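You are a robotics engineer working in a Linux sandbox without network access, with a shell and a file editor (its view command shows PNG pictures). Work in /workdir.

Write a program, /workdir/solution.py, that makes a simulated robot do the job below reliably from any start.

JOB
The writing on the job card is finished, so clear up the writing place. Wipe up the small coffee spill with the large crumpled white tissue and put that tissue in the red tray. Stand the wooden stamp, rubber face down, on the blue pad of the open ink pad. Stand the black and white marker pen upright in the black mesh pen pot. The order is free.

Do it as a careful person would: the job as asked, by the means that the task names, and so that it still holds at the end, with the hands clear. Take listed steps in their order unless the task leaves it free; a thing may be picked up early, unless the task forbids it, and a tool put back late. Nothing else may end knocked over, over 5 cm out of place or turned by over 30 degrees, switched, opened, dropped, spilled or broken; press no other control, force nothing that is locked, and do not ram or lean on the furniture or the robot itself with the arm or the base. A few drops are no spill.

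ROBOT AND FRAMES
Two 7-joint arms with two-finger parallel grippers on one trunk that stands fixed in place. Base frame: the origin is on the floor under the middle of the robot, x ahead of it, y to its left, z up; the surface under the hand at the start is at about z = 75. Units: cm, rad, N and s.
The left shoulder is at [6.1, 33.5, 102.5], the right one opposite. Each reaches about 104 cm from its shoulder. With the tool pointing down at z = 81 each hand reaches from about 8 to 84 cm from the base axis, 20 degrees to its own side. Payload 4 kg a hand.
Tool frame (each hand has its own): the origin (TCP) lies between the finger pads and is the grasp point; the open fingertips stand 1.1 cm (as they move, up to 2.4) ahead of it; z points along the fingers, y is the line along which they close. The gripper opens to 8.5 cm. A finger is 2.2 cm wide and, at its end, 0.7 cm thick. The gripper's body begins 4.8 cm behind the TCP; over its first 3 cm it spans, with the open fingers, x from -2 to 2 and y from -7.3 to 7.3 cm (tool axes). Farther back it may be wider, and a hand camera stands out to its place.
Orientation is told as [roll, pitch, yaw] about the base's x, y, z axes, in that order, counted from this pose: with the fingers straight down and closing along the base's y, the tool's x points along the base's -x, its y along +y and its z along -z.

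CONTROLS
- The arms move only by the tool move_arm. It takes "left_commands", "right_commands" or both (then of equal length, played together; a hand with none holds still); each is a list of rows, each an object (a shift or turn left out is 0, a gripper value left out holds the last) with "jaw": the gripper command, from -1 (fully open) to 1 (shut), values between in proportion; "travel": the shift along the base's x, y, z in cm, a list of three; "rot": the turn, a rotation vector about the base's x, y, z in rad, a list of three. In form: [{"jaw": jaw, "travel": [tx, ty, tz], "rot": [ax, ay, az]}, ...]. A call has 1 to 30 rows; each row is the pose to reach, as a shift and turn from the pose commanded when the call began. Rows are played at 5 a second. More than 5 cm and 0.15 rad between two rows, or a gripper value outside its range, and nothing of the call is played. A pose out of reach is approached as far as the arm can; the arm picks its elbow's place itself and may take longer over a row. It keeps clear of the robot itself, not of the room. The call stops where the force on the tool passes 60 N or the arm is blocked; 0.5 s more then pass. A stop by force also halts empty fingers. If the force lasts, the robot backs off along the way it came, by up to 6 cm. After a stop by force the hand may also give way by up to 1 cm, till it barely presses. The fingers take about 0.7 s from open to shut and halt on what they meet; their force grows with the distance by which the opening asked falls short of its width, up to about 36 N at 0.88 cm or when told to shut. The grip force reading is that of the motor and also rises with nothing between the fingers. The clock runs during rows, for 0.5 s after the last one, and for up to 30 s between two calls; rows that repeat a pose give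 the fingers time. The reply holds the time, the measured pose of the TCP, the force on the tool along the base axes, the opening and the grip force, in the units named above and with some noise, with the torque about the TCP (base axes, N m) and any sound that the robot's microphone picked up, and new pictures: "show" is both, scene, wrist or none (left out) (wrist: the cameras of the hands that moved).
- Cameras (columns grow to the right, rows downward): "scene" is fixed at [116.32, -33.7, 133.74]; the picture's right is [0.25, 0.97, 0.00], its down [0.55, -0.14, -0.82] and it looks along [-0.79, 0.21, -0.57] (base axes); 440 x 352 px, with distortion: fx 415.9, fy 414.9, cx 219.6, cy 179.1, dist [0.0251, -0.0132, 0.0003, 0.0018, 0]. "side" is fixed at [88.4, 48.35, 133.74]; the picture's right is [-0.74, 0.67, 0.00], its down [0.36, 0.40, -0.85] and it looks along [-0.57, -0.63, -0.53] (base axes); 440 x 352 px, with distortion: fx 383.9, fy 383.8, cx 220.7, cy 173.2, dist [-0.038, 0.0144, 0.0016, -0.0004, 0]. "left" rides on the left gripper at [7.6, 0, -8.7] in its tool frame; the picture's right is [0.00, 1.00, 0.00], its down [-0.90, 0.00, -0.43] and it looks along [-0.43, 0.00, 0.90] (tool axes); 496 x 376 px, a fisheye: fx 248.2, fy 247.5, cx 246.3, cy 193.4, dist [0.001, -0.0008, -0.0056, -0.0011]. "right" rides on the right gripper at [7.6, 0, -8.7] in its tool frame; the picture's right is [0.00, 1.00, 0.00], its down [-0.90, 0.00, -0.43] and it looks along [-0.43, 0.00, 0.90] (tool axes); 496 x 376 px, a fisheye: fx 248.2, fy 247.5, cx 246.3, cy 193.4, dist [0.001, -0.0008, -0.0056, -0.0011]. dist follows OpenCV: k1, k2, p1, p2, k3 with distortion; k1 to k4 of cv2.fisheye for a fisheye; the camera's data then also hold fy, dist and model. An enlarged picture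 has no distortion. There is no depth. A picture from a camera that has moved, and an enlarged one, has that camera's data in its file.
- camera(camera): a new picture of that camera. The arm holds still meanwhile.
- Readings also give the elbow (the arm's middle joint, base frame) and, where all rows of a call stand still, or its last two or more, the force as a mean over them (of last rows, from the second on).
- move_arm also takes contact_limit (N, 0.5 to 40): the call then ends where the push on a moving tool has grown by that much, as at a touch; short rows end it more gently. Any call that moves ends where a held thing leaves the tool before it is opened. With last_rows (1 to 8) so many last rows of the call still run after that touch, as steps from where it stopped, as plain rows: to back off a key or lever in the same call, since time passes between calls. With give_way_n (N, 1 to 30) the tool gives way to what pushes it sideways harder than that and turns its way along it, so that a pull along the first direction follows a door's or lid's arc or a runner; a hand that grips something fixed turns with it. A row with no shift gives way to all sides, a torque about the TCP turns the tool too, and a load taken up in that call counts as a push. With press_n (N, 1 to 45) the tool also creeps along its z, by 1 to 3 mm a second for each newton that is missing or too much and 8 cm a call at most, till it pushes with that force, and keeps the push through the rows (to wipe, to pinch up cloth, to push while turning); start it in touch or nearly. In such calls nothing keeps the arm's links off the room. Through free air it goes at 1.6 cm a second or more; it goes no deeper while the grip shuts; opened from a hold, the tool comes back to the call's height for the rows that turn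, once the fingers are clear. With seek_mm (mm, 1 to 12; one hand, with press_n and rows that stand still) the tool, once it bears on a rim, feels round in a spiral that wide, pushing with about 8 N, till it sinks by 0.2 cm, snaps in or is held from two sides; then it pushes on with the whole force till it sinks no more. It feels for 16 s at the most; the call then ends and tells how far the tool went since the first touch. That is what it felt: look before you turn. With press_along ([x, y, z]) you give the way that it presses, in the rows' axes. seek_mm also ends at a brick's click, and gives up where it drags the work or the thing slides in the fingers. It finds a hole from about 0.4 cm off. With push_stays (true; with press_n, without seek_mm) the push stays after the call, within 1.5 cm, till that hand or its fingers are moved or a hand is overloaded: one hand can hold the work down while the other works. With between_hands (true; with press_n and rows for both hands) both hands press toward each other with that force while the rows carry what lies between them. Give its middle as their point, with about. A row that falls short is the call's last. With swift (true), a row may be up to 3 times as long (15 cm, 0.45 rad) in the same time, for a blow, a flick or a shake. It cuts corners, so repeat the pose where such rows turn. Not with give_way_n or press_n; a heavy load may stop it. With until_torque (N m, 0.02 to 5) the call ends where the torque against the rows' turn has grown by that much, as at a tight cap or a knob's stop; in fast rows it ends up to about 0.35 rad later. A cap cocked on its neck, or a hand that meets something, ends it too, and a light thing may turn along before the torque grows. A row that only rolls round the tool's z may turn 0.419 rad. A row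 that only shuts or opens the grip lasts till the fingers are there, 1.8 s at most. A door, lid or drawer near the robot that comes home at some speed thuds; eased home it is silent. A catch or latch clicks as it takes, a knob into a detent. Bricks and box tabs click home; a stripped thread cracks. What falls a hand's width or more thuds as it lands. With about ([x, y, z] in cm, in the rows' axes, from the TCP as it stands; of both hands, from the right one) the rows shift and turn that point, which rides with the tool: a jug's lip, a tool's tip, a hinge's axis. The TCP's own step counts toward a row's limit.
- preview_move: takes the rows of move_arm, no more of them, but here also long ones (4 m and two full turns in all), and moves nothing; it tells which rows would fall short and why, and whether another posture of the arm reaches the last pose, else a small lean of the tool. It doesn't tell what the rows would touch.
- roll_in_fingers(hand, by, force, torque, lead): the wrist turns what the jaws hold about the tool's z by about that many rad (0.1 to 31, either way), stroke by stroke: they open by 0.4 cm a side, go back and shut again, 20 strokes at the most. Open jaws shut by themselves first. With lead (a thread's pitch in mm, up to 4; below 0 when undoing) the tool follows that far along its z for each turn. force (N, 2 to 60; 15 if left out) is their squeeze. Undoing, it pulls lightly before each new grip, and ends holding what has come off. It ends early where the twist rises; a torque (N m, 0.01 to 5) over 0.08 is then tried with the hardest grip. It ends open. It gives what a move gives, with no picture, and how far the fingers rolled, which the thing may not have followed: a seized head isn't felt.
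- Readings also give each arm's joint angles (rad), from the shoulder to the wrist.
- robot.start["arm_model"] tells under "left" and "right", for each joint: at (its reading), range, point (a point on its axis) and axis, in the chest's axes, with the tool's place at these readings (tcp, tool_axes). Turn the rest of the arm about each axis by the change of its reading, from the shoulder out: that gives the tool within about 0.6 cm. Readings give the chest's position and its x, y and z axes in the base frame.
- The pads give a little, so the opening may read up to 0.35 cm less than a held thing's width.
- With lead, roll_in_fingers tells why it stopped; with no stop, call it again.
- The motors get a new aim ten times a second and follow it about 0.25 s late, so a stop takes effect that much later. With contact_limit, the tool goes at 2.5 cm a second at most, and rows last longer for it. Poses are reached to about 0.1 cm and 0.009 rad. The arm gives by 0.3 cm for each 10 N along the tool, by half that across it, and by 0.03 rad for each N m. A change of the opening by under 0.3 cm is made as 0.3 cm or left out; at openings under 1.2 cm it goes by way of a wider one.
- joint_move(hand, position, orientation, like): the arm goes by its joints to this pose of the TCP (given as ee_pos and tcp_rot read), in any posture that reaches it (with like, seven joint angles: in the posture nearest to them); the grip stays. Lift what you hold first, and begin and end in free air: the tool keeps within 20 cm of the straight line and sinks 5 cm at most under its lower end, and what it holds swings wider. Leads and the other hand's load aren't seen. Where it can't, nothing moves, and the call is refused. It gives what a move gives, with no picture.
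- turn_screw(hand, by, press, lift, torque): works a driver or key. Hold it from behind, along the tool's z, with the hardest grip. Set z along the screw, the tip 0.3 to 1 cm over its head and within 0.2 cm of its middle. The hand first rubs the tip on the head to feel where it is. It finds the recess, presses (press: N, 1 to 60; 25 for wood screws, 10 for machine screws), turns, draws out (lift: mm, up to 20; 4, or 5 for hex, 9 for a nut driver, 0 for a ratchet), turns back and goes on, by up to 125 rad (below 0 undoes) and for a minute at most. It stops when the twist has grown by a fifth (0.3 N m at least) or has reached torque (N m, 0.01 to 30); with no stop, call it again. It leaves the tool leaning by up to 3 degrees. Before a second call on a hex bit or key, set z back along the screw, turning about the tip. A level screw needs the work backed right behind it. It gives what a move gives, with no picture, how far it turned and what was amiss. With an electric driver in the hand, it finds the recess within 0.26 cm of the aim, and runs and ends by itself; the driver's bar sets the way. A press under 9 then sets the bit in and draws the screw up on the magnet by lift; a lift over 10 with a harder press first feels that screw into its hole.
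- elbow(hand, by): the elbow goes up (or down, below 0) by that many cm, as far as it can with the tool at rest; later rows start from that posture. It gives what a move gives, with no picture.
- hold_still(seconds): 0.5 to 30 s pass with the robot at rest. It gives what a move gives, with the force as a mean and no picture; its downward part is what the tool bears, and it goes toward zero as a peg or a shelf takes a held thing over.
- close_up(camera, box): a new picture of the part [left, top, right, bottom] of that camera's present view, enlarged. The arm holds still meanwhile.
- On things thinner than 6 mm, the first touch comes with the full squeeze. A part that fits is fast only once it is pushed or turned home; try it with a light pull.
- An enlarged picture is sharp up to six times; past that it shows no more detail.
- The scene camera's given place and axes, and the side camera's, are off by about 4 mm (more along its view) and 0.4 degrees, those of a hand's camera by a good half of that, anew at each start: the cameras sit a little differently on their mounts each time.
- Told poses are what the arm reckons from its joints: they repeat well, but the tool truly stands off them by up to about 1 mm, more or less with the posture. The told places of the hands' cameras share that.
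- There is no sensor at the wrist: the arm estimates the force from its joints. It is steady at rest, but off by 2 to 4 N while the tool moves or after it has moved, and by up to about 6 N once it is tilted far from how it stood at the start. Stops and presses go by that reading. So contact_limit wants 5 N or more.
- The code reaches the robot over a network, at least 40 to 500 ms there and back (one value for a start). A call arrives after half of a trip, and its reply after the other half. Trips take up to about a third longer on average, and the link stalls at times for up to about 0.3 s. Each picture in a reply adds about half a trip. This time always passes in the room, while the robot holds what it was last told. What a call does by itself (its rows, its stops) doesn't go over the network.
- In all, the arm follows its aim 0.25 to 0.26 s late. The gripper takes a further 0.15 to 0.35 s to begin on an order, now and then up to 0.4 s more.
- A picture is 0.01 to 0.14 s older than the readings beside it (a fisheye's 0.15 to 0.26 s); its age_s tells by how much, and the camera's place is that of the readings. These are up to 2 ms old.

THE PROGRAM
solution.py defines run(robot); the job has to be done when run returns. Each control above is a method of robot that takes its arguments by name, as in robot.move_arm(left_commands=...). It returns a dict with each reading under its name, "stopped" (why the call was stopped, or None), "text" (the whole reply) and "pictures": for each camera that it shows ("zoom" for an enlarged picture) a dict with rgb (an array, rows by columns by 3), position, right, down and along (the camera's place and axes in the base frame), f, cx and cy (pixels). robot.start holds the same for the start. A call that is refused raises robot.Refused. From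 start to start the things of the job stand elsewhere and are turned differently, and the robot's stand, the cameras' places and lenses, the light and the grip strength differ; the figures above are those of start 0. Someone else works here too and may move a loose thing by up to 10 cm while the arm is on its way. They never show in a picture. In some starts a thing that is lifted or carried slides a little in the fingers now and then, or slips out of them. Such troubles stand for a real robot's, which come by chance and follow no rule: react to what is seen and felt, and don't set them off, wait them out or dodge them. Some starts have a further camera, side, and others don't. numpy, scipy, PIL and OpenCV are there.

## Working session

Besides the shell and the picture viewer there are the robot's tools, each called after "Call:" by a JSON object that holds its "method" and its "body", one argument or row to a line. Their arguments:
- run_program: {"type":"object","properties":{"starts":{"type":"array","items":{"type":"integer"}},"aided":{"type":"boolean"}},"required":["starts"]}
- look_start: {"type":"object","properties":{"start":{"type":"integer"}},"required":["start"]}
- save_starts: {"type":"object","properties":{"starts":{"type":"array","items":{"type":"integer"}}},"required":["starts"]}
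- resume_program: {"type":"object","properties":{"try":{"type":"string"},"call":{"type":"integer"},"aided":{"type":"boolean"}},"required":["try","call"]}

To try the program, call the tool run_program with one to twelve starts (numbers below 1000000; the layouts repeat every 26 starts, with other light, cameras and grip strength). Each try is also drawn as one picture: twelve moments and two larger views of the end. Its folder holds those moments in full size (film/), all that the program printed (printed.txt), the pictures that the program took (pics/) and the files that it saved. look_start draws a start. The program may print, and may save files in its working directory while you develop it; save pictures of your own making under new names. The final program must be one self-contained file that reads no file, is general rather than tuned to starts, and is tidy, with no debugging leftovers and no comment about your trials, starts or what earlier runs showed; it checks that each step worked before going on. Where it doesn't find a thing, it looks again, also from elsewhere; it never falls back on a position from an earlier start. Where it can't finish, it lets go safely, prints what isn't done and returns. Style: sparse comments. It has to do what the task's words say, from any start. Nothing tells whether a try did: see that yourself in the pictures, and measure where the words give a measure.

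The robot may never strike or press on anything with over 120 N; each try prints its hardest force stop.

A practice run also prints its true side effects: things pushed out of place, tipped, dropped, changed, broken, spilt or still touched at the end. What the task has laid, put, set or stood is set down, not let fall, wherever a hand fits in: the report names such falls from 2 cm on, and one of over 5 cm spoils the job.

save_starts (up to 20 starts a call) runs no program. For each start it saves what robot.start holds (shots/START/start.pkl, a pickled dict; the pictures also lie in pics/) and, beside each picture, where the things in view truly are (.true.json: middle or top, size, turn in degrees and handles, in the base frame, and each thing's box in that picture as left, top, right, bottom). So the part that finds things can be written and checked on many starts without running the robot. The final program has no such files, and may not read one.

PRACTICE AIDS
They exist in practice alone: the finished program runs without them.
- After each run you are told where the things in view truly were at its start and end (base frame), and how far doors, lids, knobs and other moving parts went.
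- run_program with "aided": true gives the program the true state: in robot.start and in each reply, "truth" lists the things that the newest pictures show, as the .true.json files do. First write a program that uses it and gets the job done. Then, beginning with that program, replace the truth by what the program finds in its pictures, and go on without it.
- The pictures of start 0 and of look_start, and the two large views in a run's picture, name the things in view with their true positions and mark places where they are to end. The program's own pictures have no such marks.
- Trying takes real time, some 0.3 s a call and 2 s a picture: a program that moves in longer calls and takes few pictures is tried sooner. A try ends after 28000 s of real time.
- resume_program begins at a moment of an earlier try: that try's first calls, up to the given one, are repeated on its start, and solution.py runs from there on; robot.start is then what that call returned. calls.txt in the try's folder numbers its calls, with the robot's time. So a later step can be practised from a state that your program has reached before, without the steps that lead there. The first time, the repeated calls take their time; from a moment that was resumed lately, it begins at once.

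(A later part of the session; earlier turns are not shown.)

```bash
cd /workdir/dev && cat p3.py; cat build.sh; cat wrap.py; cat ed.py; cat lg.sh; cat rp.py
```

```text
# ---------------------------------------------------------------- the job

YAWS = np.radians(np.arange(-270, 61, 15))
STATIONS = np.array([[42, -40, 114, -0.3, 0], [56, -14, 112, 0, 0], [38, 4, 114, 0, 0],
                     [30, -18, 110, -0.6, 0], [60, -42, 112, -0.6, 0], [48, -20, 114, -1.6, 0], [50, 6, 110, 0.3, -0.25]])
ELBOW_OUT = [-0.9, 0.6, -1.4, 1.4, 0.6, 1.6, 2.2]
BODIES = {"stamp": [(x, y, 1.2, 1.5) for x in (-2, 0, 2) for y in (-0.7, 0.7)] + [(0, 0, 3.6, 1.3), (0, 0, STAMP_KNOB, 1.9)],
          "marker": [(0, 0, z, 1.15) for z in np.arange(0.6, MARKER_LENGTH, 1.0)],
          "tissue": [(x, 0, 0.8 + 0.3 * x, 2.0) for x in (-5, -3, -1, 1, 3)]}
HELD_WIDTHS = {"stamp": (1.2, 3.8), "marker": (1.2, 2.3), "tissue": (0.08, 3.0)}
# From where a target is seen past the load: beyond it, aside and above.
STANDOFFS = {"stamp": (6, 0, 4), "marker": (-4, 0, POT_RIM - POT_FLOOR + 2.5), "tissue": (2, 10, 11)}
CAMERA = np.array([7.6, 0.0, -8.7])
MARKER_FREE, MARKER_GRIP = 10.9, np.array([-0.6, 0.0, 1.9])


@dataclass
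class Hold:
    """A way to hold a thing: the pose it is taken at, and its foot and axes in the tool frame."""
    name: str
    pose: np.ndarray
    foot: np.ndarray
    attitude: np.ndarray
    awkward: float = 0.0
    cap_out: bool = True

    @classmethod
    def of(cls, name, pose, foot, attitude, **more):
        tool = axes(pose).T
        return cls(name, pose, tool @ (foot - pose[:3]), tool @ attitude, **more)

    def spheres(self):
        body = np.array(BODIES[self.name], float)
        return np.c_[self.foot + body[:, :3] @ self.attitude.T, body[:, 3]]

    def standing(self, target):
        """Hand poses that stand the thing on the target, each with its awkwardness."""
        pitch = np.arctan2(self.attitude[0, 2], -self.attitude[2, 2])
        length = turn(0, pitch) @ DOWN @ self.attitude[:, 0]
        aligned = wrap(target.yaw - np.arctan2(length[1], length[0]), np.pi) - np.pi * np.arange(3)
        leans = (0, -0.25, 0.25, -0.45, 0.45) if self.name == "tissue" else (0,)
        twisting = 0 if self.name == "marker" else 4
        return [(15 * abs(lean) + twisting * abs(wrap(yaw - aligned[0], np.pi)) + 0.4 * abs(yaw - self.pose[3]),
                 pose_at(target.at, yaw, pitch + lean, self.foot))
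                for yaw in (aligned if self.name == "stamp" else YAWS) for lean in leans]


def both_ways(yaw):
    return wrap(yaw) - np.array([0, 2 * np.pi])


def stamp_holds(stamp):
    attitude = turn(stamp.yaw) @ STAMP_RESTS[stamp.lying][0]
    foot = stamp.at - STAMP_KNOB * attitude[:, 2]
    if stamp.lying:
        grips = [(yaw, pitch) for pitch in np.radians([45, 35, -20, -30]) for yaw in both_ways(stamp.yaw + np.pi * (pitch > 0))]
        return [Hold.of("stamp", pose_at(stamp.at, yaw, pitch, (-0.2 * np.sign(pitch), 0, 1.2)), foot, attitude,
                        awkward=3 * abs(pitch - np.pi / 4)) for yaw, pitch in grips]
    return [Hold.of("stamp", pose_at(stamp.at, yaw, pitch, (0, 0, 0.1)), foot, attitude, awkward=20 * abs(pitch) + 0.3 * abs(yaw + 0.6))
            for yaw in YAWS for pitch in np.radians([0, -14, 14, -26, 26])]


def marker_holds(marker):
    """Slanted grips near either end, so that pitching the hand stands the marker up."""
    holds = []
    for cap_out in (True, False):
        outward = marker.yaw + np.pi * (not cap_out)
        foot = marker.at + MARKER_LENGTH / 2 * heading(outward)
        holds += [Hold.of("marker", pose_at(foot - MARKER_FREE * heading(outward), yaw, pitch, MARKER_GRIP), foot,
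                          turn(outward, -np.pi / 2), awkward=12 * (np.pi / 4 - pitch), cap_out=cap_out)
                  for yaw in both_ways(outward + np.pi) for pitch in np.radians([45, 35, 25])]
    return holds


def within(thing, size, points, margin=0.0):
    return (np.abs(thing.local(points))[..., :2] < np.array(size) / 2 - margin).all(-1)


def tissue_holds(tissue, tray):
    """Slanted grips near either end: the rest then hangs below the fingers like a mop, and doesn't wind round them."""
    ahead = max(0.0, tissue.size[0] / 2 - 2.3)
    foot = np.array([0.6 * ahead, 0, 3.2 + 0.375 * ahead])
    holds = []
    for yaw in wrap(tissue.yaw, np.pi) - np.pi * np.arange(2):
        for twist in (0, -0.3, 0.3):
            tips = tissue.at + ahead * heading(yaw) - 0.45 * UP
            sweep = tips + box_corners((-2, 0, 2), (-3.2, 0, 3.2), (0,)) @ turn(yaw + twist).T
            on_wall = tray is not None and within(tray, TRAY_SIZE, sweep, -0.5).any() and not within(tray, TRAY_SIZE, sweep, 0.7).all()
            if on_wall:
                tips[2] = TRAY_RIM + 0.7
            holds += [Hold("tissue", pose_at(tips, yaw + twist, pitch, (0, 0, 2.4)), foot, DOWN,
                           awkward=8 * abs(twist) + 12 * (np.pi / 6 - pitch) + 10 * on_wall) for pitch in np.radians([30, 15, 0])]
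    return holds


class Job:
    def __init__(self, robot):
        self.robot = robot
        self.arm = Arm(robot, "right")
        self.room = Room()
        self.things = {}
        self.hold = None
        self.soaked = self.wiped = False

    # Seeing

    def find(self, name, views, near=None):
        if name == "stamp":
            return find_stamp(views, near, self.ground)
        if name == "tissue":
            return find_tissue(views, near, self.things.get("card"), "soaked" if self.soaked else "pale")
        return {"pad": find_pad, "pot": find_pot, "tray": find_tray, "card": find_card,
                "marker": find_marker, "spill": find_spill}[name](views, near)

    def ground(self, point):
        pad = self.things.get("pad")
        return PAD_TOP if pad and within(pad, PAD_SIZE, point, -1) else TABLE

    def prepare(self):
        """Parks the left arm and surveys the table."""
        start, left = self.robot.start, Arm(self.robot, "left")
        views = [View(start["pictures"][arm.side], arm.pose, arm.width) for arm in (left, self.arm)]
        for view in views + [View(start["pictures"][name]) for name in ("scene", "side") if name in start["pictures"]]:
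            self.room.carve(view)
        with suppress(Setback):
            left.move(np.r_[left.pose[:2], 112, 0, 0], np.array([38, 52, 112, 0.9, 0]))
        with suppress(Setback):
            self.unwind()
        for station in STATIONS[:3]:
            with suppress(Setback):
                views.append(self.travel(station))
        for name in ("pad", "pot", "tray", "card", "stamp", "marker", "tissue", "spill"):
            self.things[name] = self.find(name, views[-3:])
        for x, y, radius, _ in self.posts():
            self.room.forget((x, y), radius + 3)
        if self.things["tray"]:
            self.room.forget(self.things["tray"].at, 7.5)

    def search(self, name):
        """Looks where the thing was last seen, then all over the table."""
        last, views = self.things.pop(name, None), []
        if last:
            with suppress(OutOfReach):
                self.things[name] = self.find(name, [self.past_load(self.travel(self.vantage(last.at, 2, 27)))], last.at)
        for station in STATIONS:
            if self.things.get(name):
                break
            with suppress(OutOfReach):
                views.append(self.past_load(self.travel(station)))
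            if len(views) > 1:
                self.things[name] = self.find(name, views[-2:])
        if not self.things.get(name):
            raise Setback(f"the {name} is not to be seen")
        return self.things[name]

    def known(self, name):
        """A thing without a score is only a guess at where to look."""
        thing = self.things.get(name)
        return thing if thing and thing.score else self.search(name)

    def vantage(self, point, beyond, height):
        """A pose to look at a place from, the TCP that far beyond it and above the table."""
        poses = [pose_at([*point[:2], TABLE], yaw, pitch, (beyond, 0, height)) for yaw in YAWS for pitch in (0, -0.2, 0.2, -0.4, 0.4)]
        return min(poses, key=lambda pose: self.cost(pose, True) + abs(pose[3] - self.arm.pose[3]) + 15 * abs(pose[4]))

    def past_load(self, view):
        if self.hold:
            view.hide(self.hold.spheres())
        return view

    # Moving

    def posts(self):
        """The tall loose things, as x, y, radius and top."""
        pot, stamp = self.things.get("pot"), self.things.get("stamp")
        posts = [(*pot.at[:2], POT_RADIUS + 0.3, POT_RIM), (*pot.at[:2], 2.5, POT_FLOOR + MARKER_LENGTH)] if pot else []
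        if stamp and not stamp.lying:
            posts.append((*stamp.at[:2], 1.8, stamp.at[2] + STAMP_HEIGHT - STAMP_KNOB))
        return posts

    def cost(self, pose, passing=False, load=None):
        """How cramped the hand is at a pose. Fingers and load count only in passing, and then get more room."""
        spheres, load = hand_spheres(self.arm.width if passing else 5.0, passing), load or self.hold
        if passing and load:
            spheres = np.r_[spheres, load.spheres()]
        centres = pose[:3] + spheres[:, :3] @ axes(pose).T
        gaps = np.minimum(self.room.gaps(centres) + 0.5, centres[:, 2] - TABLE)
        for x, y, radius, top in self.posts():
            beside = np.hypot(centres[:, 0] - x, centres[:, 1] - y) - radius - 5 * passing
            gaps = np.minimum(gaps, np.hypot(np.maximum(beside, 0), np.maximum(centres[:, 2] - top, 0)))
        return float((np.maximum(0, 3 - gaps + spheres[:, 3]) ** 2).sum() + self.arm.strain(pose))

    def travel(self, goal, width=None):
        """Goes to a pose by the lowest free way and returns the view from there."""
        start = self.arm.pose

        def route(level):
            return [np.r_[pose[:2], max(level, pose[2]), pose[3:]] for pose in (start, goal)]

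        def cost(level):
            first, second = route(level)
            return 0.3 * level + sum(self.cost(pose, True) for pose in between(first, [second], 4, 0.25))
        if apart(start, goal) < 3 and np.abs(goal - start)[3:].max() < 0.3:
            way = []
        else:
            way = route(min(np.arange(min(start[2], goal[2]), TABLE + 40, 2.0), key=cost))
        view = self.arm.move(*way, goal, stride=3.0 if self.hold else 4.5, width=width, look=True)
        self.room.carve(view)
        return view

    def rise(self, height, stride=2.0):
        self.arm.move(shifted(self.arm.pose, height * UP), stride=stride)

    def unwind(self):
        """Rises and takes the posture that all moves are planned from."""
        with suppress(OutOfReach):
            self.arm.move(np.r_[self.arm.pose[:2], 110, self.arm.pose[3:]])
        if not self.arm.take_posture(STATIONS[0], ELBOW_OUT):
            self.travel(STATIONS[0])
            self.arm.take_posture(STATIONS[0], ELBOW_OUT)

    def first_in_reach(self, options):
        """Of options (cost, choice, poses), the cheapest choice whose poses the arm reaches."""
        for _, choice, poses in sorted(options, key=lambda option: option[0])[:16]:
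            if self.arm.can_reach(poses):
                return choice
        raise OutOfReach("no pose for the next step is in reach")

    def places(self, hold, target):
        """The options for setting a thing down, as poses: to look from, over the target, to let go at."""
        beyond, aside, above = STANDOFFS[hold.name]
        options = []
        for awkward, pose in hold.standing(target):
            over = shifted(pose, above * UP)
            standoffs = [shifted(over, turn(pose[3]) @ (beyond, side, 0)) for side in {-aside, aside}]
            cost, standoff = min(((self.cost(way, aside > 0, hold), way) for way in standoffs), key=lambda pair: pair[0])
            poses = [standoff, over, pose]
            options.append((awkward + cost + self.cost(pose) + self.arm.strain(over), poses, poses))
        return sorted(options, key=lambda option: option[0])

    def choose_hold(self, holds, target):
        cost = lambda hold: hold.awkward + self.cost(hold.pose) + self.arm.strain(shifted(hold.pose, 11 * UP))
        return self.first_in_reach([(cost(hold) + more, hold, [shifted(hold.pose, up * UP) for up in (11, 0, 11)] + poses)
                                    for hold in sorted(holds, key=cost)[:40] for more, _, poses in self.places(hold, target)[:4]])

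    # Taking and setting down

    def take(self, name, holds_of, target, opening):
        """Nears a thing by stages, starting over when it has moved, then grips and lifts it."""
        for _ in range(5):
            target_place, thing = self.known(target), self.known(name)
            self.things[name] = None
            hold = self.choose_hold(holds_of(thing), target_place)
            self.things[name] = thing
            for height in (11, 4.5):
                seen = self.find(name, [self.travel(shifted(hold.pose, height * UP), opening)], self.things[name].at)
                if not seen:
                    self.search(name)
                    break
                self.things[name], planned = seen, hold.pose
                hold = min(holds_of(seen), key=lambda other: np.abs(other.pose - planned)[3:].sum())
                if apart(hold.pose, planned) > 2 or np.abs(hold.pose - planned)[3:].max() > 0.3:
                    break
            else:
                break
        else:
            raise Setback(f"the {name} could not be pinned down")
        self.arm.move(np.r_[hold.pose[:2], self.arm.pose[2], hold.pose[3:]], stride=1.5)
        if self.arm.feel(hold.pose) > 0.5:
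            raise Setback(f"the hand met something on its way to the {name}")
        self.arm.grip(0)
        self.hold = hold
        self.check_hold()
        self.rise(3, 1.0)
        self.check_hold()
        self.things[name] = None

    def holding(self):
        low, high = HELD_WIDTHS[self.hold.name]
        return low < self.arm.width < high

    def check_hold(self):
        if not self.holding():
            raise Setback(f"the {self.hold.name} is not in the fingers")

    def measure_hold(self, view):
        """Follows a stamp or marker that has slid in the fingers."""
        self.check_hold()
        hold, place, tool = self.hold, view.pose[:3], axes(view.pose)
        if hold.name == "stamp":
            knob = hold.foot + STAMP_KNOB * hold.attitude[:, 2]
            knob, attitude, score = held_stamp(view, place + tool @ knob, tool @ hold.attitude)
            if score > 0.6:
                hold.foot, hold.attitude = tool.T @ (knob - STAMP_KNOB * attitude[:, 2] - place), tool.T @ attitude
        elif hold.name == "marker":
            angle, tip, score = held_marker(view, MARKER_GRIP, MARKER_FREE, hold.cap_out)
            if score > 1.5:
                hold.foot, hold.attitude = tip, turn(0, np.pi + angle)

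    def bring(self, target):
        """Carries the load to beside the target, looks at both and moves over it; returns the pose that sets it down."""
        for _ in range(5):
            try:
                standoff, over, planned = self.first_in_reach(self.places(self.hold, self.known(target)))
< truncated lines 307-435 >
... for yaw in YAWS for side in (-9, 9) for height in (14, 18, 22)]
        for _ in range(2):
            options = [(pose[2] + 6 * abs(pose[3] - self.arm.pose[3]) + self.cost(pose, True), pose, [pose]) for pose in poses]
            view = self.travel(self.first_in_reach(options))
            area, worst, seen = stain_left(self.past_load(view), spill.at)
            if area > allowed or seen < 0.7:
                return worst
            poses = [pose for pose in poses if apart(pose[:3] + axes(pose) @ CAMERA, view.camera["position"]) > 13]
        return None

    def shed(self):
        """Draws the open hand off the tissue. If that clings to a finger, stirs it off on the tray's floor."""
        tray, pose = self.things["tray"], self.arm.pose
        floor = pose_at(tray.at + 0.55 * UP, pose[3], pose[4], (0, 0, 2.3))
        over = shifted(floor, 5.5 * UP)
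        ways = [(abs(bearing) + 2 * up, shifted(over, 7 * heading(pose[3] + bearing) + up * UP))
                for bearing in (0, -0.7, 0.7, -1.4, 1.4) for up in (0, 4)]
        away = min(ways, key=lambda way: way[0] + self.cost(way[1], True))[1]
        phases = np.linspace(0, 4 * np.pi, 17)[1:]
        stir = [shifted(floor, turn(tray.yaw) @ (2.5 * np.sin(phase), 0.7 * np.sin(2 * phase), 0)) for phase in phases]
        for _ in range(4):
            risen = np.r_[self.arm.pose[:2], over[2:]]
            if tissue_in_tray(self.arm.move(risen, away, stride=1.5, look=True), tray):
                return
            self.arm.move(shifted(away, 2 * UP), shifted(over, 2 * UP), stride=2.0)
            self.arm.feel(floor)
            self.arm.must_play(stir, 2 + 1.5 * np.cos(phases))

    def tissue_is_in_tray(self):
        view = self.travel(self.vantage(self.known("tray").at, 3, 16))
        tray = self.things["tray"] = self.find("tray", [view], self.things["tray"].at) or self.things["tray"]
        return self.wiped and tissue_in_tray(view, tray)

    # The whole

    def attempt(self, work, is_done, done=False):
        """Works till the check passes. The check comes first for what is done already or has slipped from the fingers."""
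        for _ in range(6):
            try:
                if not done:
                    work()
                    done = True
                if is_done():
                    return True
                done = False
            except Setback as setback:
                print("Setback:", setback)
                with suppress(Setback):
                    done |= self.recover(setback)
        for release in (self.put_back, lambda: self.let_go(6.0)):
            with suppress(Setback):
                if self.hold:
                    release()
        return False

    def marker_first(self):
        """Whether the stamp would be more in the way of the marker's grip on its pad than where it is."""
        stamp, pad, marker = (self.things.get(name) for name in ("stamp", "pad", "marker"))
        if not (stamp and pad and marker):
            return False
        costs = []
        for self.things["stamp"] in (Thing(pad.at + STAMP_KNOB * UP), stamp):
            costs.append(min(hold.awkward + self.cost(hold.pose) for hold in marker_holds(marker)))
        return costs[0] > costs[1] + 0.5

    def run(self):
        self.prepare()
        tasks = [("the stamp is not on the ink pad", self.place_stamp, self.stamp_is_on_pad),
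                 ("the marker is not in the pen pot", self.place_marker, self.marker_is_in_pot)]
        if self.marker_first():
            tasks.reverse()
        tasks.append(("the tissue is not in the tray", self.wipe_and_bin, self.tissue_is_in_tray))
        done = [self.attempt(work, is_done) for _, work, is_done in tasks]
        done[:2] = [was and self.attempt(work, is_done, was) for was, (_, work, is_done) in zip(done, tasks[:2])]
        with suppress(Setback):
            self.arm.move(np.r_[self.arm.pose[:2], max(self.arm.pose[2], TABLE + 22), self.arm.pose[3:]])
        return [task[0] for task, was in zip(tasks, done) if not was] + ["the spill is not wiped up"] * (not self.wiped)


def run(robot):
    undone = Job(robot).run()
    print("Not done: " + "; ".join(undone) if undone else "The writing place is cleared.")
#!/bin/bash
# build.sh final | dev [skip...]
cd /workdir/dev
cat p1.py p2.py p3.py > full.py
if [ "$1" = final ]; then cp full.py ../solution.py; else { cat full.py; echo "SKIP='${*:2}'"; cat wrap.py; } > ../solution.py; fi
python3 -m pyflakes full.py 2>/dev/null; python3 -c "import ast;ast.parse(open('../solution.py').read())"; wc -l full.py


# ================= dev wrapper
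import pickle, time, traceback
LOG = []
DUE = {}; LATE = [False]
NAMES = {'pad': ('ink pad', 'top'), 'tray': ('red reject tray', 'centre'), 'pot': ('pen pot', 'centre'), 'marker': ('marker pen', 'centre'),
         'tissue': ('large crumpled tissue', 'centre'), 'stamp': ('rubber stamp', 'centre')}
STATE = {'truth': [], 'clock': 0, 'seen': {}}
def truth_of(name):
    if name not in NAMES: return None
    n, k = NAMES[name]
    for t in STATE['truth']:
        if t['name'] == n and k in t: return t
def say(*a):
    with open('log.txt', 'a') as f: _print(f"[{STATE['clock']:.0f}|{STATE.get('n',0)}]", *a, file=f)
_print = print
def print(*a):
    say('PRINT', *a); _print(*[str(x)[:70] for x in a])
def fmt(v, d=1): return '(' + ','.join(f'{x:.{d}f}' for x in v) + ')'
class Proxy:
    def __init__(s, robot):
        s._r = robot; s.start = robot.start; s.Refused = robot.Refused
        STATE['truth'] = robot.start.get('truth', [])
    def __getattr__(s, name):
        f = getattr(s._r, name)
        def call(**kw):
            STATE['n'] = STATE.get('n', 0) + 1
            if STATE['clock'] > 520 or (STATE.get('t0') and STATE['clock'] - STATE['t0'] > 260): raise RuntimeError('dev time limit')
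            if STATE.get('job') and STATE['job'].soaked: STATE.setdefault('t0', STATE['clock'])
            job = STATE.get('job'); hn = job and job.hold and job.hold.name
            if name == 'move_arm' and hn and 'drop:' + hn[:2] in SKIP and DUE[hn] > 0 and not (hn == 'tissue' and LATE[0] and not job.wiped):
                rows = kw['right_commands']; k = DUE[hn]; DUE[hn] -= len(rows)
                if DUE[hn] <= 0:
                    r = f(right_commands=rows[:k]); w = r['right_gripper_width']
                    f(right_commands=[{'jaw': 1 - (w + 2) / 4.25}] * 3); r = f(right_commands=[{'jaw': 1}] * 4, show='wrist')
                    say('INJECT drop', hn, r['right_ee_pos'], r['right_gripper_width'], [(t['centre'], t.get('tilt'), t.get('yaw')) for t in r.get('truth', []) if t['name'] == NAMES[hn][0] and 'centre' in t])
                    r['stopped'] = 'the held thing left the tool'
                    return r
            r = f(**kw)
            STATE['clock'] = r.get('clock', STATE['clock'])
            if r.get('truth'):
                STATE['truth'] = r['truth']
                for nm in NAMES:
                    t = truth_of(nm)
                    if t:
                        c = np.array(t[NAMES[nm][1]]); o = STATE['seen'].get(nm)
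                        held = STATE.get('job') and STATE['job'].hold and STATE['job'].hold.name == nm
                        if o is not None and not held and apart(c, o) > 1: say('  TRUTH moved', nm, fmt(o), '->', fmt(c), 'tilt', t.get('tilt'), 'tcp', r.get('right_ee_pos'))
                        STATE['seen'][nm] = None if held else c
            if name == 'move_arm' and r['stopped'] and 'as was asked' not in r['stopped']: say('  stop:', r['stopped'][:80], r['right_ee_pos'], r['right_contact_force'], r['right_gripper_width'])
            if name in ('move_arm', 'joint_move'):
                with open('moves.txt', 'a') as g: _print(STATE['n'], r['clock'], len(kw.get('right_commands', [])), r['right_ee_pos'], r['right_tcp_rot'], r['right_joint angles'], r['right_elbow'], r['right_contact_force'], r['right_gripper_width'], r['right_gripper_force'], '|', ' / '.join(l for l in r['text'].split('\n') if not l.startswith(('left_', 'right_', 'chest', 'clock', 'truth')))[:300], file=g)
            if name == 'preview_move' and 'fall short' in r['text']: say('  preview:', r['text'].split('(', 1)[1][:60])
            return r
        return call
def patch():
    oview = Arm._view
    def _view(s, reply):
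        j = STATE.get('job')
        LOG.append(dict(position=reply['pictures'][s.side]['position'], pose=s.pose, width=s.width, truth=STATE['truth'], n=STATE.get('n'),
                        hold=None if not (j and j.hold) else dict(j.hold.__dict__)))
        return oview(s, reply)
    Arm._view = _view
    ofind = Job.find
    def find(s, name, views, near=None):
        r = ofind(s, name, views, near); t = truth_of(name)
        e = ''
        if r and t:
            e = 'err ' + fmt(r.at[:2] - np.array(t[NAMES[name][1]])[:2]) + (f" {wrap(np.degrees(r.yaw) - t['yaw'], 180):.0f}d" if 'yaw' in t and name != 'pot' else '')
        say('find', name, r and f'{fmt(r.at)} y{np.degrees(r.yaw):.0f} s{r.score:.2f} {r.lying} {fmt(r.size) if r.size[0] else ""}', e)
        return r
    Job.find = find
    ofirst = Job.first_in_reach
    def first(s, options):
        o = ofirst(s, options); c = min((x for x in options if x[1] is o), key=lambda x: x[0])
        say('plan', f'{c[0]:.1f}', *[fmt(p[:3], 0) + fmt(np.degrees(p[3:]), 0) for p in ([c[2][1], c[2][-1]] if len(c[2]) > 3 else c[2][-1:])]); return o
    Job.first_in_reach = first
    omeasure = Job.measure_hold
    def measure(s, view):
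        omeasure(s, view); h = s.hold; R = axes(view.pose); t = truth_of(h.name)
        say('held', h.name, 'w', s.arm.width, 'foot', fmt(view.pose[:3] + R @ h.foot), f'tilt {np.degrees(np.arccos((R @ h.attitude)[2, 2])):.0f}',
            t and f"T {t['centre']} tilt {t.get('tilt')} foot {t.get('foot_top_z')}")
    Job.measure_hold = measure
    for nm in ('stamp_is_on_pad', 'marker_is_in_pot', 'tissue_is_in_tray', 'marker_first'):
        def make(f, nm):
            def g(s):
                r = f(s); t = truth_of(nm.split('_')[0]); say('CHECK', nm, r, t and {k: t[k] for k in ('centre', 'tilt', 'yaw') if k in t}); return r
            return g
        setattr(Job, nm, make(getattr(Job, nm), nm))
    ogrip = Arm.grip
    def grip(s, w):
        r = ogrip(s, w); say('grip', w, '->', r, 'at', fmt(s.pose[:3], 2)); return r
    Arm.grip = grip
    global stain_left
    ostain = stain_left
    def stain_left(view, centre):
        r = ostain(view, centre); say('stain', f'{r[0]:.2f}', fmt(r[1]), f'{r[2]:.2f}'); return r
    global tissue_in_tray
    otray = tissue_in_tray
    def tissue_in_tray(view, tray):
        r = otray(view, tray); t = truth_of('tissue'); say('in tray?', r, t and (t['centre'], 'local', fmt(tray.local(t['centre'])), 'top', t['top_z'])); return r
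    oinit = Job.__init__
    def init(s, robot):
        oinit(s, robot); STATE['job'] = s
    Job.__init__ = init
_run = run
def run(robot):
    patch()
    rng = np.random.default_rng(int(abs(robot.start['right_ee_pos'][0] * 100 + robot.start['left_ee_pos'][1] * 7777)))
    DUE.update(stamp=int(rng.integers(3, 18)), marker=int(rng.integers(8, 30)), tissue=int(rng.integers(4, 14))); LATE[0] = rng.random() < 0.5
    if 'shift' in SKIP:
        oprep = Job.prepare
        def prep(s):
            oprep(s)
            for nm in ('pad', 'pot', 'tray', 'stamp', 'marker', 'tissue'):
                if s.things[nm]: s.things[nm].at = s.things[nm].at + rng.uniform(6, 10) * heading(rng.uniform(0, 6.28)); s.things[nm].yaw += rng.uniform(-0.5, 0.5)
        Job.prepare = prep
    if 'tissue' in SKIP.split():
        Job.wipe_and_bin = lambda s: None
        Job.tissue_is_in_tray = lambda s: True
    if 'rigid' in SKIP:
        Job.place_stamp = Job.place_marker = lambda s: None
        Job.stamp_is_on_pad = Job.marker_is_in_pot = lambda s: True
    try:
        _run(Proxy(robot))
    except Exception:
        say(traceback.format_exc()); _print('CRASH')
    pickle.dump(dict(log=LOG, solid=np.packbits(STATE['job'].room.solid), shape=STATE['job'].room.solid.shape), open('log.pkl', 'wb'))
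def sub(f,a,b):
    s=open(f).read(); assert s.count(a)==1,(f,a,s.count(a)); open(f,'w').write(s.replace(a,b))
def cut(f,a,b,new):
    s=open(f).read(); i=s.index(a); j=s.index(b,i); open(f,'w').write(s[:i]+new+s[j:])
#!/bin/bash
for d in /workdir/runs/$1*; do echo "== $(basename $d) previews failed: $(grep -c preview: $d/log.txt)"; grep -v preview: $d/log.txt | grep -vE "${2:-find .*err \(-?0\.[0-5],-?0\.[0-5]\)|\|[0-9]\] find [a-z]* \(|marker_first False|plan [0-9]\.|grip [0-9]}" | cut -c1-130 | head -${3:-40}; done
import glob,json,pickle,sys
exec(open('/workdir/dev/p1.py').read()+open('/workdir/dev/p2.py').read()+open('/workdir/dev/p3.py').read())
from sheet import sheet
def load(f):
    c=json.load(open(f[:-4]+'.json')); c={k:(np.array(v) if isinstance(v,list) else v) for k,v in c.items()}
    c['rgb']=cv2.imread(f)[:,:,::-1].copy(); return c
def rundir(r): return r if str(r).startswith('/') else glob.glob(f'/workdir/runs/{int(r):03d}_*')[0] if isinstance(r,int) else '/workdir/runs/%03d_start%s'%(int(r.split('_')[0]),r.split('_')[1])
def views(r):
    d=rundir(r); L=pickle.load(open(d+'/log.pkl','rb'))['log']; out=[]
    fs=sorted(glob.glob(d+'/pics/*_right.png'))[1:]; k=0
    for e in L:
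        while k<len(fs) and np.linalg.norm(np.array(json.load(open(fs[k][:-4]+'.json'))['position'])-e['position'])>0.03: k+=1
        if k>=len(fs): break
        v=View(load(fs[k]),e['pose'],e['width']); v.log=e; v.n=e['n']; v.file=fs[k]; out.append(v); k+=1
    return out
def startviews(r):
    d=rundir(r); out=[]
    for n in ('left','right','scene','side'):
        f=d+f'/pics/000_{n}.png'
        if not glob.glob(f): continue
        c=load(f)
        out.append(View(c,np.r_[c['position']+[7.58,0,-8.73],0,0],8.5) if n in('left','right') else View(c))
    return out
def bgr(v): return np.ascontiguousarray(v.camera['rgb'][:,:,::-1])
def tr(v,name,key='centre'):
    for t in v.log['truth']:
        if t['name']==name and key in t: return t
def heightmap(room):
    h=room.solid.sum(2); im=cv2.applyColorMap((h*9).clip(0,255).astype(np.uint8),cv2.COLORMAP_JET)
    return cv2.resize(im,None,fx=5,fy=5,interpolation=cv2.INTER_NEAREST)

def allruns(first=9): return [d for d in sorted(glob.glob('/workdir/runs/*')) if int(d.split('/')[-1][:3])>=first and glob.glob(d+'/log.pkl')]
def picview(f,width):
    c=load(f); R=np.array([c['right'],c['down'],c['along']]).T@np.linalg.inv(np.array([[0,1,0],[-.9,0,-.43],[-.43,0,.9]]).T)
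    _,pitch,yaw=Rotation.from_matrix(R@DOWN).as_euler('xyz')
    return View(c,np.r_[c['position']-R@[7.58,0,-8.73],yaw,pitch],width)
class FakeRobot:
    def __init__(s,n): s.start=pickle.load(open(f'/workdir/shots/{n}/start.pkl','rb'))
def fakejob(r):
    d=rundir(r); j=Job(FakeRobot(int(d.split('start')[1]))); L=pickle.load(open(d+'/log.pkl','rb'))
    j.room.solid=np.unpackbits(L['solid'])[:np.prod(L['shape'])].reshape(L['shape']).astype(bool); return j
```

```bash
cd /workdir/dev && sed -n 300,440p p3.py
```

```text
                hold.foot, hold.attitude = tip, turn(0, np.pi + angle)

    def bring(self, target):
        """Carries the load to beside the target, looks at both and moves over it; returns the pose that sets it down."""
        for _ in range(5):
            try:
                standoff, over, planned = self.first_in_reach(self.places(self.hold, self.known(target)))
            except OutOfReach:
                self.unwind()
                self.search(target)
                raise Setback(f"the {target} is out of reach") from None
            view = self.travel(standoff)
            self.measure_hold(view)
            seen = self.find(target, [self.past_load(view)], self.things[target].at)
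            if not seen:
                self.search(target)
                continue
            self.things[target] = seen
            place = min((pose for _, pose in self.hold.standing(seen)), key=lambda pose: np.abs(pose - planned)[3:].sum())
            if apart(place, planned) < 2.5 and np.abs(place - planned)[3:].max() < 0.13:
                self.arm.move(place + over - planned, stride=2.0)
                return place
        raise Setback(f"the {target} could not be pinned down")

    def set_down(self, place, opening):
        """Lowers the load till it stands, lets go and draws back."""
        slack = 2.5
        left = self.arm.feel(shifted(place, -slack * UP), limit=5)
        self.check_hold()
        if left > slack + 1.5:
            self.rise(3)
            raise Setback(f"the {self.hold.name} met something on its way down")
        self.let_go(opening)

    def let_go(self, opening):
        self.arm.grip(opening)
        self.hold = None
        self.arm.move(shifted(self.arm.pose, -7 * axes(self.arm.pose)[:, 2]), stride=1.2)

    def recover(self, setback):
        """Gets the hand clear after a setback; returns whether the load was lost."""
        self.arm.play([self.arm.pose] * 2)
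        lost = self.hold is not None and not self.holding()
        if lost:
            self.things[self.hold.name], self.hold = Thing(np.r_[self.arm.pose[:2], TABLE]), None
        with suppress(Setback):
            if isinstance(setback, OutOfReach):
                self.unwind()
            elif self.arm.pose[2] < TABLE + 20:
                self.rise(6)
        return lost

    def put_back(self):
        """Sets the load down where it was taken."""
        self.travel(shifted(self.hold.pose, 6 * UP))
        self.arm.feel(shifted(self.hold.pose, -0.5 * UP))
        self.let_go(6.0)

    # The stamp

    def place_stamp(self):
        if not self.hold:
            self.take("stamp", stamp_holds, "pad", 7.0)
        self.set_down(self.bring("pad"), 7.0)
        self.things["stamp"] = Thing(self.things["pad"].at + STAMP_KNOB * UP)

    def stamp_is_on_pad(self):
        view = self.travel(self.vantage(self.known("pad").at, 3, 20))
        view.maps["blue"] = np.maximum(view.maps["blue"], cv2.dilate(view.maps["wood"], np.ones((5, 5))))
        pad = self.things["pad"] = self.find("pad", [view], self.things["pad"].at) or self.things["pad"]
        stamp = self.find("stamp", [view], pad.at)
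        self.things["stamp"] = stamp or self.things.get("stamp")
        if not stamp or stamp.lying:
            return False
        return within(pad, PAD_SIZE, stamp.at + box_corners((-3, 3), (-1.6, 1.6), (0,)) @ turn(stamp.yaw).T, -0.2).all()

    # The marker

    def place_marker(self):
        if not self.hold:
            self.take("marker", marker_holds, "pot", 4.2)
        self.set_down(self.bring("pot"), 4.0)

    def marker_is_in_pot(self):
        view = self.travel(self.vantage(self.known("pot").at, 0, 26))
        pot = self.things["pot"] = self.find("pot", [view], self.things["pot"].at) or self.things["pot"]
        grid = Grid.around(pot.at, 3.4, 0.1)
        inside = np.hypot(grid.x - pot.at[0], grid.y - pot.at[1]) < 3.4
        return (plan_view([view], "pale", grid, POT_RIM, 0) * inside).sum() * grid.step ** 2 > 1.5

    # The spill and the tissue

    def wipe_and_bin(self):
        if not self.soaked:
            self.search("spill")
        if not self.hold:
            self.take("tissue", lambda tissue: tissue_holds(tissue, self.things.get("tray")), "tray" if self.wiped else "spill", 5.0)
        if not self.wiped:
            self.wipe()
        self.arm.feel(self.bring("tray"))
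        self.check_hold()
        self.arm.grip(4.0)
        self.hold = None
        self.things["tissue"] = Thing(self.things["tray"].at + 1.4 * UP)
        with suppress(Setback):
            self.shed()

    def wipe(self):
        """Rubs the tissue over the spill, a little lower each time, till the table looks clean."""
        spill, foot = self.things["spill"], self.hold.foot.copy()
        yaw = min(YAWS, key=lambda yaw: abs(yaw - self.arm.pose[3]) + sum(
            self.cost(pose_at(spill.at + beyond * heading(yaw), yaw, 0, foot)) for beyond in (-3, 3)))
        along, across = heading(yaw), heading(yaw + np.pi / 2)
        phases = np.linspace(0, 2 * np.pi, 31)[1:, None]
        aim = spill.at
        for count in range(7):
            centre = pose_at(aim, yaw, 0, foot)
            self.travel(shifted(centre, 5 * UP))
            self.check_hold()
            self.soaked = True
            self.arm.move(centre, stride=1.5)
            for length, width in ((2.5, 2.0), (1.0, 1.5), (2.0, 3.0)):
                self.arm.must_play([shifted(centre, shift) for shift in length * np.sin(2 * phases) * along + width * np.sin(3 * phases) * across])
            self.hold.foot = foot.copy()
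            foot[2] = max(foot[2] - 0.4, 2.7)
            self.rise(5, 2.0)
            aim = self.find_stain(0.1 + 0.2 * count ** 1.5)
            if aim is None:
                self.wiped = True
                return
        raise Setback("the spill does not come off")

    def find_stain(self, allowed):
        """Where coffee is left, if anywhere. Glare can hide a drop, so it looks from two sides."""
        spill = self.things["spill"]
        poses = [np.r_[spill.at + turn(yaw) @ (2, side, height), yaw, 0] for yaw in YAWS for side in (-9, 9) for height in (14, 18, 22)]
        for _ in range(2):
            options = [(pose[2] + 6 * abs(pose[3] - self.arm.pose[3]) + self.cost(pose, True), pose, [pose]) for pose in poses]
            view = self.travel(self.first_in_reach(options))
            area, worst, seen = stain_left(self.past_load(view), spill.at)
            if area > allowed or seen < 0.7:
```

```bash
cd /workdir/dev && ./lg.sh 029_start71 'xxxx' 70; ls /workdir/runs | tail -30 | tr '\n' ' '; cat e7.py | head -80
```

```text
== 029_start71 previews failed: 19
[29|6] find pad (31.8,-27.7,76.4) y3 s0.89   err (0.0,0.2) 1d
[29|6] find pot (43.8,-41.4,75.4) y0 s0.31   
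[29|6] find tray (58.0,-29.8,75.4) y43 s0.82   
[29|6] find card (44.9,15.9,75.0) y86 s0.82   
[29|6] find stamp (34.7,7.9,81.4) y53 s0.83   err (0.1,0.1) 3d
[29|6] find marker (44.8,16.0,75.9) y90 s0.76   err (-0.2,0.0) 0d
[29|6] find tissue (55.5,8.0,76.4) y171 s0.82  (9.3,2.3) err (0.4,-0.1)
[29|6] find spill (62.9,-4.7,75.0) y0 s0.97   
[29|6] CHECK marker_first False {'centre': [45.0, 16.0, 75.9], 'tilt': 0, 'yaw': 90.0}
[29|7] plan 5.5 (35,8,81)(15,14) (32,-28,83)(-35,14)
[34|8] find stamp (34.5,7.9,81.4) y51 s0.85   err (-0.1,0.1) 1d
[36|9] find stamp (34.4,7.9,81.4) y49 s0.85   err (-0.2,0.1) -1d
[43|12] grip 0 -> 3.17 at (34.43,7.85,81.52)
[44|14] plan 0.3 (32,-28,83)(-31,14)
[44|15] INJECT drop stamp [35.31, -7.03, 96.64] 0.0 [([29.4, -11.3, 77.3], 107, -142.0)]
[44|15] PRINT Setback: the held thing left the tool
[56|17] find pad (32.0,-27.8,76.4) y3 s0.94   err (0.2,0.1) 1d
[56|17] find stamp (28.1,-12.9,76.6) y42 s0.70 end  err (-1.3,-1.6) 4d
[56|17] CHECK stamp_is_on_pad False {'centre': [29.4, -11.3, 77.3], 'tilt': 107, 'yaw': -142.0}
[56|33] PRINT Setback: no pose for the next step is in reach
[71|38] find stamp (30.7,-8.4,76.6) y244 s0.52 end  err (1.3,2.9) 26d
[71|40] plan 31.2 (31,-8,78)(64,45) (33,-28,83)(-177,-64)
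[75|41] PRINT Setback: the arm fell short of its aim
[82|46] plan 31.2 (31,-8,78)(64,45) (33,-28,83)(-177,-64)
[87|47] PRINT Setback: the arm fell short of its aim
[94|52] plan 31.2 (31,-8,78)(64,45) (33,-28,83)(-177,-64)
[99|53] PRINT Setback: the arm fell short of its aim
[106|57] plan 3.7 (45,11,78)(-90,45) (44,-40,87)(-90,-45)
[111|58] find marker (45.0,16.2,75.9) y90 s0.82   err (-0.0,0.2) 0d
[113|59] find marker (44.9,16.2,75.9) y90 s0.84   err (-0.1,0.2) 0d
[120|62] grip 0 -> 1.68 at (44.90,11.13,77.69)
[121|64] plan 0.9 (44,-40,87)(-90,-45)
[121|65] INJECT drop marker [44.78, 11.15, 104.82] 0.0 [([45.0, 15.9, 75.9], 0, 92.0)]
[121|65] PRINT Setback: the held thing left the tool
[134|67] find pot (43.8,-41.8,75.4) y0 s0.56   err (0.1,0.0)
[134|67] CHECK marker_is_in_pot False {'centre': [45.0, 15.9, 75.9], 'tilt': 0, 'yaw': 92.0}
[138|68] find marker (44.9,15.5,75.9) y92 s0.77   err (-0.1,-0.4) -0d
[138|69] plan 2.3 (45,10,78)(-88,45) (44,-40,87)(-90,-45)
[142|70] find marker (44.8,16.0,75.9) y92 s0.82   err (-0.2,0.1) -0d
[144|71] find marker (44.9,15.9,75.9) y90 s0.84   err (-0.1,0.0) -2d
[150|74] grip 0 -> 1.68 at (44.95,10.89,77.64)
[152|75]   stop: stopped in row 3 (right hand): the held thing left the tool; the commanded pose  [45.03, 10.89, 80.61] [-0.3, -1.
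[152|75] PRINT Setback: stopped in row 3 (right hand): the held thing left the tool; the commanded pose is now the measured one
[159|78] find pot (43.8,-41.9,75.4) y0 s0.56   err (0.1,-0.1)
[159|78] CHECK marker_is_in_pot False {'centre': [45.2, 15.7, 75.9], 'tilt': 0, 'yaw': 90.0}
[163|79] find marker (45.1,15.4,75.9) y90 s0.76   err (-0.1,-0.3) 0d
[163|80] plan 1.9 (45,10,78)(-90,45) (44,-40,87)(-90,-45)
[167|81] find marker (45.1,15.8,75.9) y90 s0.83   err (-0.1,0.1) 0d
[169|82] find marker (45.2,15.9,75.9) y90 s0.85   err (-0.0,0.2) 0d
[175|85] grip 0 -> 1.68 at (45.17,10.84,77.66)
[177|87] plan 0.9 (44,-40,87)(-90,-45)
[184|88] held marker w 1.68 foot (43.8,-39.3,87.6) tilt 7 T [43.9, -38.2, 94.3] tilt 94 foot [87.5, 101.1]
[184|88] find pot (43.8,-41.9,75.4) y0 s0.58   err (0.1,-0.1)
[195|92] grip 4.0 -> 3.99 at (43.79,-40.25,87.29)
[199|94] find pot (43.8,-41.9,75.4) y0 s0.51   err (0.1,-0.1)
[199|94] CHECK marker_is_in_pot True {'centre': [43.9, -41.2, 82.1], 'tilt': 90, 'yaw': -95.0}
[201|95] find pot (43.8,-41.8,75.4) y0 s0.51   err (0.1,0.0)
[201|95] CHECK marker_is_in_pot True {'centre': [43.9, -41.2, 82.1], 'tilt': 90, 'yaw': -95.0}
[202|96] PRINT Not done: the stamp is not on the ink pad; the spill is not wiped up
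025_start58 025_start59 025_start62 025_start63 025_start64 025_start65 026_start52 027_start52 028_start52 029_start66 029_start67 029_start68 029_start69 029_start70 029_start71 030_start52 030_start58 030_start62 031_start52 031_start55 031_start62 031_start63 032_start52 032_start58 032_start62 032_start71 033_start52 033_start53 033_start55 033_start71 
def where(reply, name):
    for t in reply.get("truth", []):
        if t["name"] == name and "centre" in t: return t

MODES = {"A": (45, 4.15), "K": (45, 1.0), "G": (22, 4.15)}

def run(robot):
    job = Job(robot); arm = job.arm
    left = Arm(robot, "left"); left.move(np.r_[left.pose[:2], 112, 0, 0], np.array([38, 52, 112, 0.9, 0]))
    job.unwind()
    out = []; home = np.array(where(robot.start, "marker pen")["centre"])
    arm.move(np.r_[home[:2] - [0, 3], 100, -np.pi / 2, 0], width=5, look=True)
    for mode in "KGA" * 16:
        pitch, off = MODES[mode]; pitch = np.radians(pitch)
        t = where(arm.reply, "marker pen")
        if not t or apart(t["centre"], home) > 9: out.append("lost"); break
        c, yaw = np.array(t["centre"]), wrap(np.radians(t["yaw"]), np.pi) % np.pi - np.pi
        pose = pose_at(c + off * heading(yaw), yaw, pitch, MARKER_GRIP)
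        arm.play(between(arm.pose, [shifted(pose, 4 * UP), shifted(pose, 1.0 * UP)], 3, 0.1) + [shifted(pose, 0.5 * UP), pose, pose], 3.2); arm.grip(0)
        res = "."
        for k, (shift, stride) in enumerate((((0, 0, 3), 1), ((0, 0, 8), 3), ((0, -2, 5), 1.5))):
            stop = arm.play(between(arm.pose, [shifted(pose, np.array(shift))], stride, 0.1))
            if stop or arm.width < 1.5: res = f"S{k}"; break
        else:
            arm.move(np.r_[pose[:2] + home[:2] - c[:2], pose[2] + 0.2, -np.pi / 2, pitch], stride=1.5)
            if arm.width < 1.5: res = "S3"
        arm.play([arm.aim] * 4 + between(arm.pose, [shifted(arm.pose, 6 * UP)], 2, 0.1) + [shifted(arm.pose, 6 * UP)] * 2, 3.2, show="wrist")
        out.append(f"{mode}{res}")
    for m in MODES: print(m, "".join(o[1:] for o in out if o[0] == m))
```

```bash
cd /workdir/dev && ./lg.sh 029_start66 'find (pad|pot|tray|card|tissue|spill)' 60; cat sheet.py
```

```text
== 029_start66 previews failed: 64
[30|6] find stamp (49.1,-1.4,81.4) y118 s0.86   err (-0.4,0.1) -3d
[30|6] find marker (44.4,11.1,75.9) y90 s0.76   err (-0.6,0.1) 0d
[30|6] CHECK marker_first False {'centre': [45.0, 11.0, 75.9], 'tilt': 0, 'yaw': 90.0}
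[30|7] plan 0.2 (49,-1,82)(-30,0) (35,-25,83)(-14,0)
[36|8] find stamp (49.3,-1.2,81.4) y122 s0.87   err (-0.2,0.3) 1d
[38|9] find stamp (49.4,-1.1,81.4) y122 s0.87   err (-0.1,0.4) 1d
[45|12] grip 0 -> 3.12 at (49.37,-1.16,81.56)
[47|14] plan 0.2 (35,-25,83)(-17,0)
[47|15] INJECT drop stamp [45.64, -12.3, 90.66] 0.0 [([41.2, -16.5, 76.8], 85, -50.0)]
[47|15] PRINT Setback: the held thing left the tool
[59|18] find stamp (39.6,-17.5,76.6) y41 s0.78 side  err (-1.6,-1.0) -89d
[59|18] CHECK stamp_is_on_pad False {'centre': [41.2, -16.5, 76.8], 'tilt': 85, 'yaw': -50.0}
[59|34] PRINT Setback: no pose for the next step is in reach
[78|39] find stamp (39.2,-17.6,76.6) y41 s0.81 side  err (-2.0,-1.1) -89d
[78|55] PRINT Setback: no pose for the next step is in reach
[97|60] find stamp (39.2,-17.7,76.6) y41 s0.80 side  err (-2.0,-1.2) -89d
[97|76] PRINT Setback: no pose for the next step is in reach
[116|81] find stamp (39.3,-17.5,76.6) y41 s0.80 side  err (-1.9,-1.0) -89d
[116|97] PRINT Setback: no pose for the next step is in reach
[130|101] plan 0.9 (44,6,78)(-90,45) (52,-44,87)(-90,-45)
[134|102] find marker (45.0,11.3,75.9) y90 s0.75   err (-0.0,0.3) 0d
[137|103] find marker (45.0,11.1,75.9) y90 s0.74   err (0.0,0.1) 0d
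[144|106] grip 0 -> 1.68 at (45.07,5.97,77.63)
[145|108] plan 0.9 (52,-44,87)(-90,-45)
[145|109] INJECT drop marker [46.31, -2.78, 104.58] 0.0 [([46.6, 0.0, 75.8], 36, 86.0)]
[145|109] PRINT Setback: the held thing left the tool
[159|111] CHECK marker_is_in_pot False {'centre': [46.6, 0.0, 75.8], 'tilt': 36, 'yaw': 86.0}
[163|112] find marker (47.2,9.0,75.9) y267 s0.67   err (0.6,9.0) 1d
[163|113] plan 1.0 (47,4,78)(-93,45) (52,-44,87)(-90,-45)
[167|114] find marker (47.5,8.7,75.9) y264 s0.66   err (0.9,8.7) -2d
[169|115] find marker (47.4,8.7,75.9) y266 s0.65   err (0.8,8.7) -0d
[176|118] grip 0 -> 1.96 at (47.01,3.70,77.67)
[177|120] plan 1.0 (52,-44,87)(-90,-45)
[184|121] held marker w 1.96 foot (52.2,-45.4,87.9) tilt 19 T [52.1, -41.9, 102.8] tilt 89 foot [96.1, 109.6]
[184|122] plan 0.7 (52,-44,88)(-90,-26)
[188|123] held marker w 1.96 foot (52.2,-41.5,87.2) tilt 0 T [52.2, -43.0, 102.5] tilt 74 foot [95.7, 109.3]
[199|126] grip 4.0 -> 3.83 at (52.18,-44.26,85.28)
[201|127]   TRUTH moved pot (52.2,-45.7,80.1) -> (52.2,-42.4,86.3) tilt 2 tcp [52.16, -41.12, 91.57]
[204|128]   TRUTH moved pot (52.2,-42.4,86.3) -> (52.3,-44.1,95.7) tilt 28 tcp [52.22, -45.65, 100.98]
[204|128]   TRUTH moved marker (52.3,-43.0,87.9) -> (52.3,-45.4,96.8) tilt 45 tcp [52.22, -45.65, 100.98]
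[204|128] CHECK marker_is_in_pot True {'centre': [52.3, -45.4, 96.8], 'tilt': 45, 'yaw': 89.0}
[206|129] CHECK marker_is_in_pot True {'centre': [52.3, -45.4, 96.8], 'tilt': 45, 'yaw': 89.0}
[207|130] PRINT Not done: the stamp is not on the ink pad; the spill is not wiped up
import pickle,cv2,numpy as np,sys
def sheet(items,out='/workdir/dev/v.png',cols=5,w=390,h=300):
    ims=[]
    for tag,im in items:
        s=min(w/im.shape[1],h/im.shape[0]); r=cv2.resize(im,None,fx=s,fy=s,interpolation=cv2.INTER_AREA)
        c=np.zeros((h,w,3),np.uint8); c[:r.shape[0],:r.shape[1]]=r
        cv2.putText(c,str(tag),(5,16),0,0.5,(0,255,255),1); ims.append(c)
    while len(ims)%cols: ims.append(np.zeros((h,w,3),np.uint8))
    cv2.imwrite(out,np.vstack([np.hstack(ims[i:i+cols]) for i in range(0,len(ims),cols)]))
if __name__=='__main__':
    P=pickle.load(open(sys.argv[1],'rb'))
    sheet([(t,np.ascontiguousarray(p['rgb'][:,:,::-1])) for t,p in P])
```

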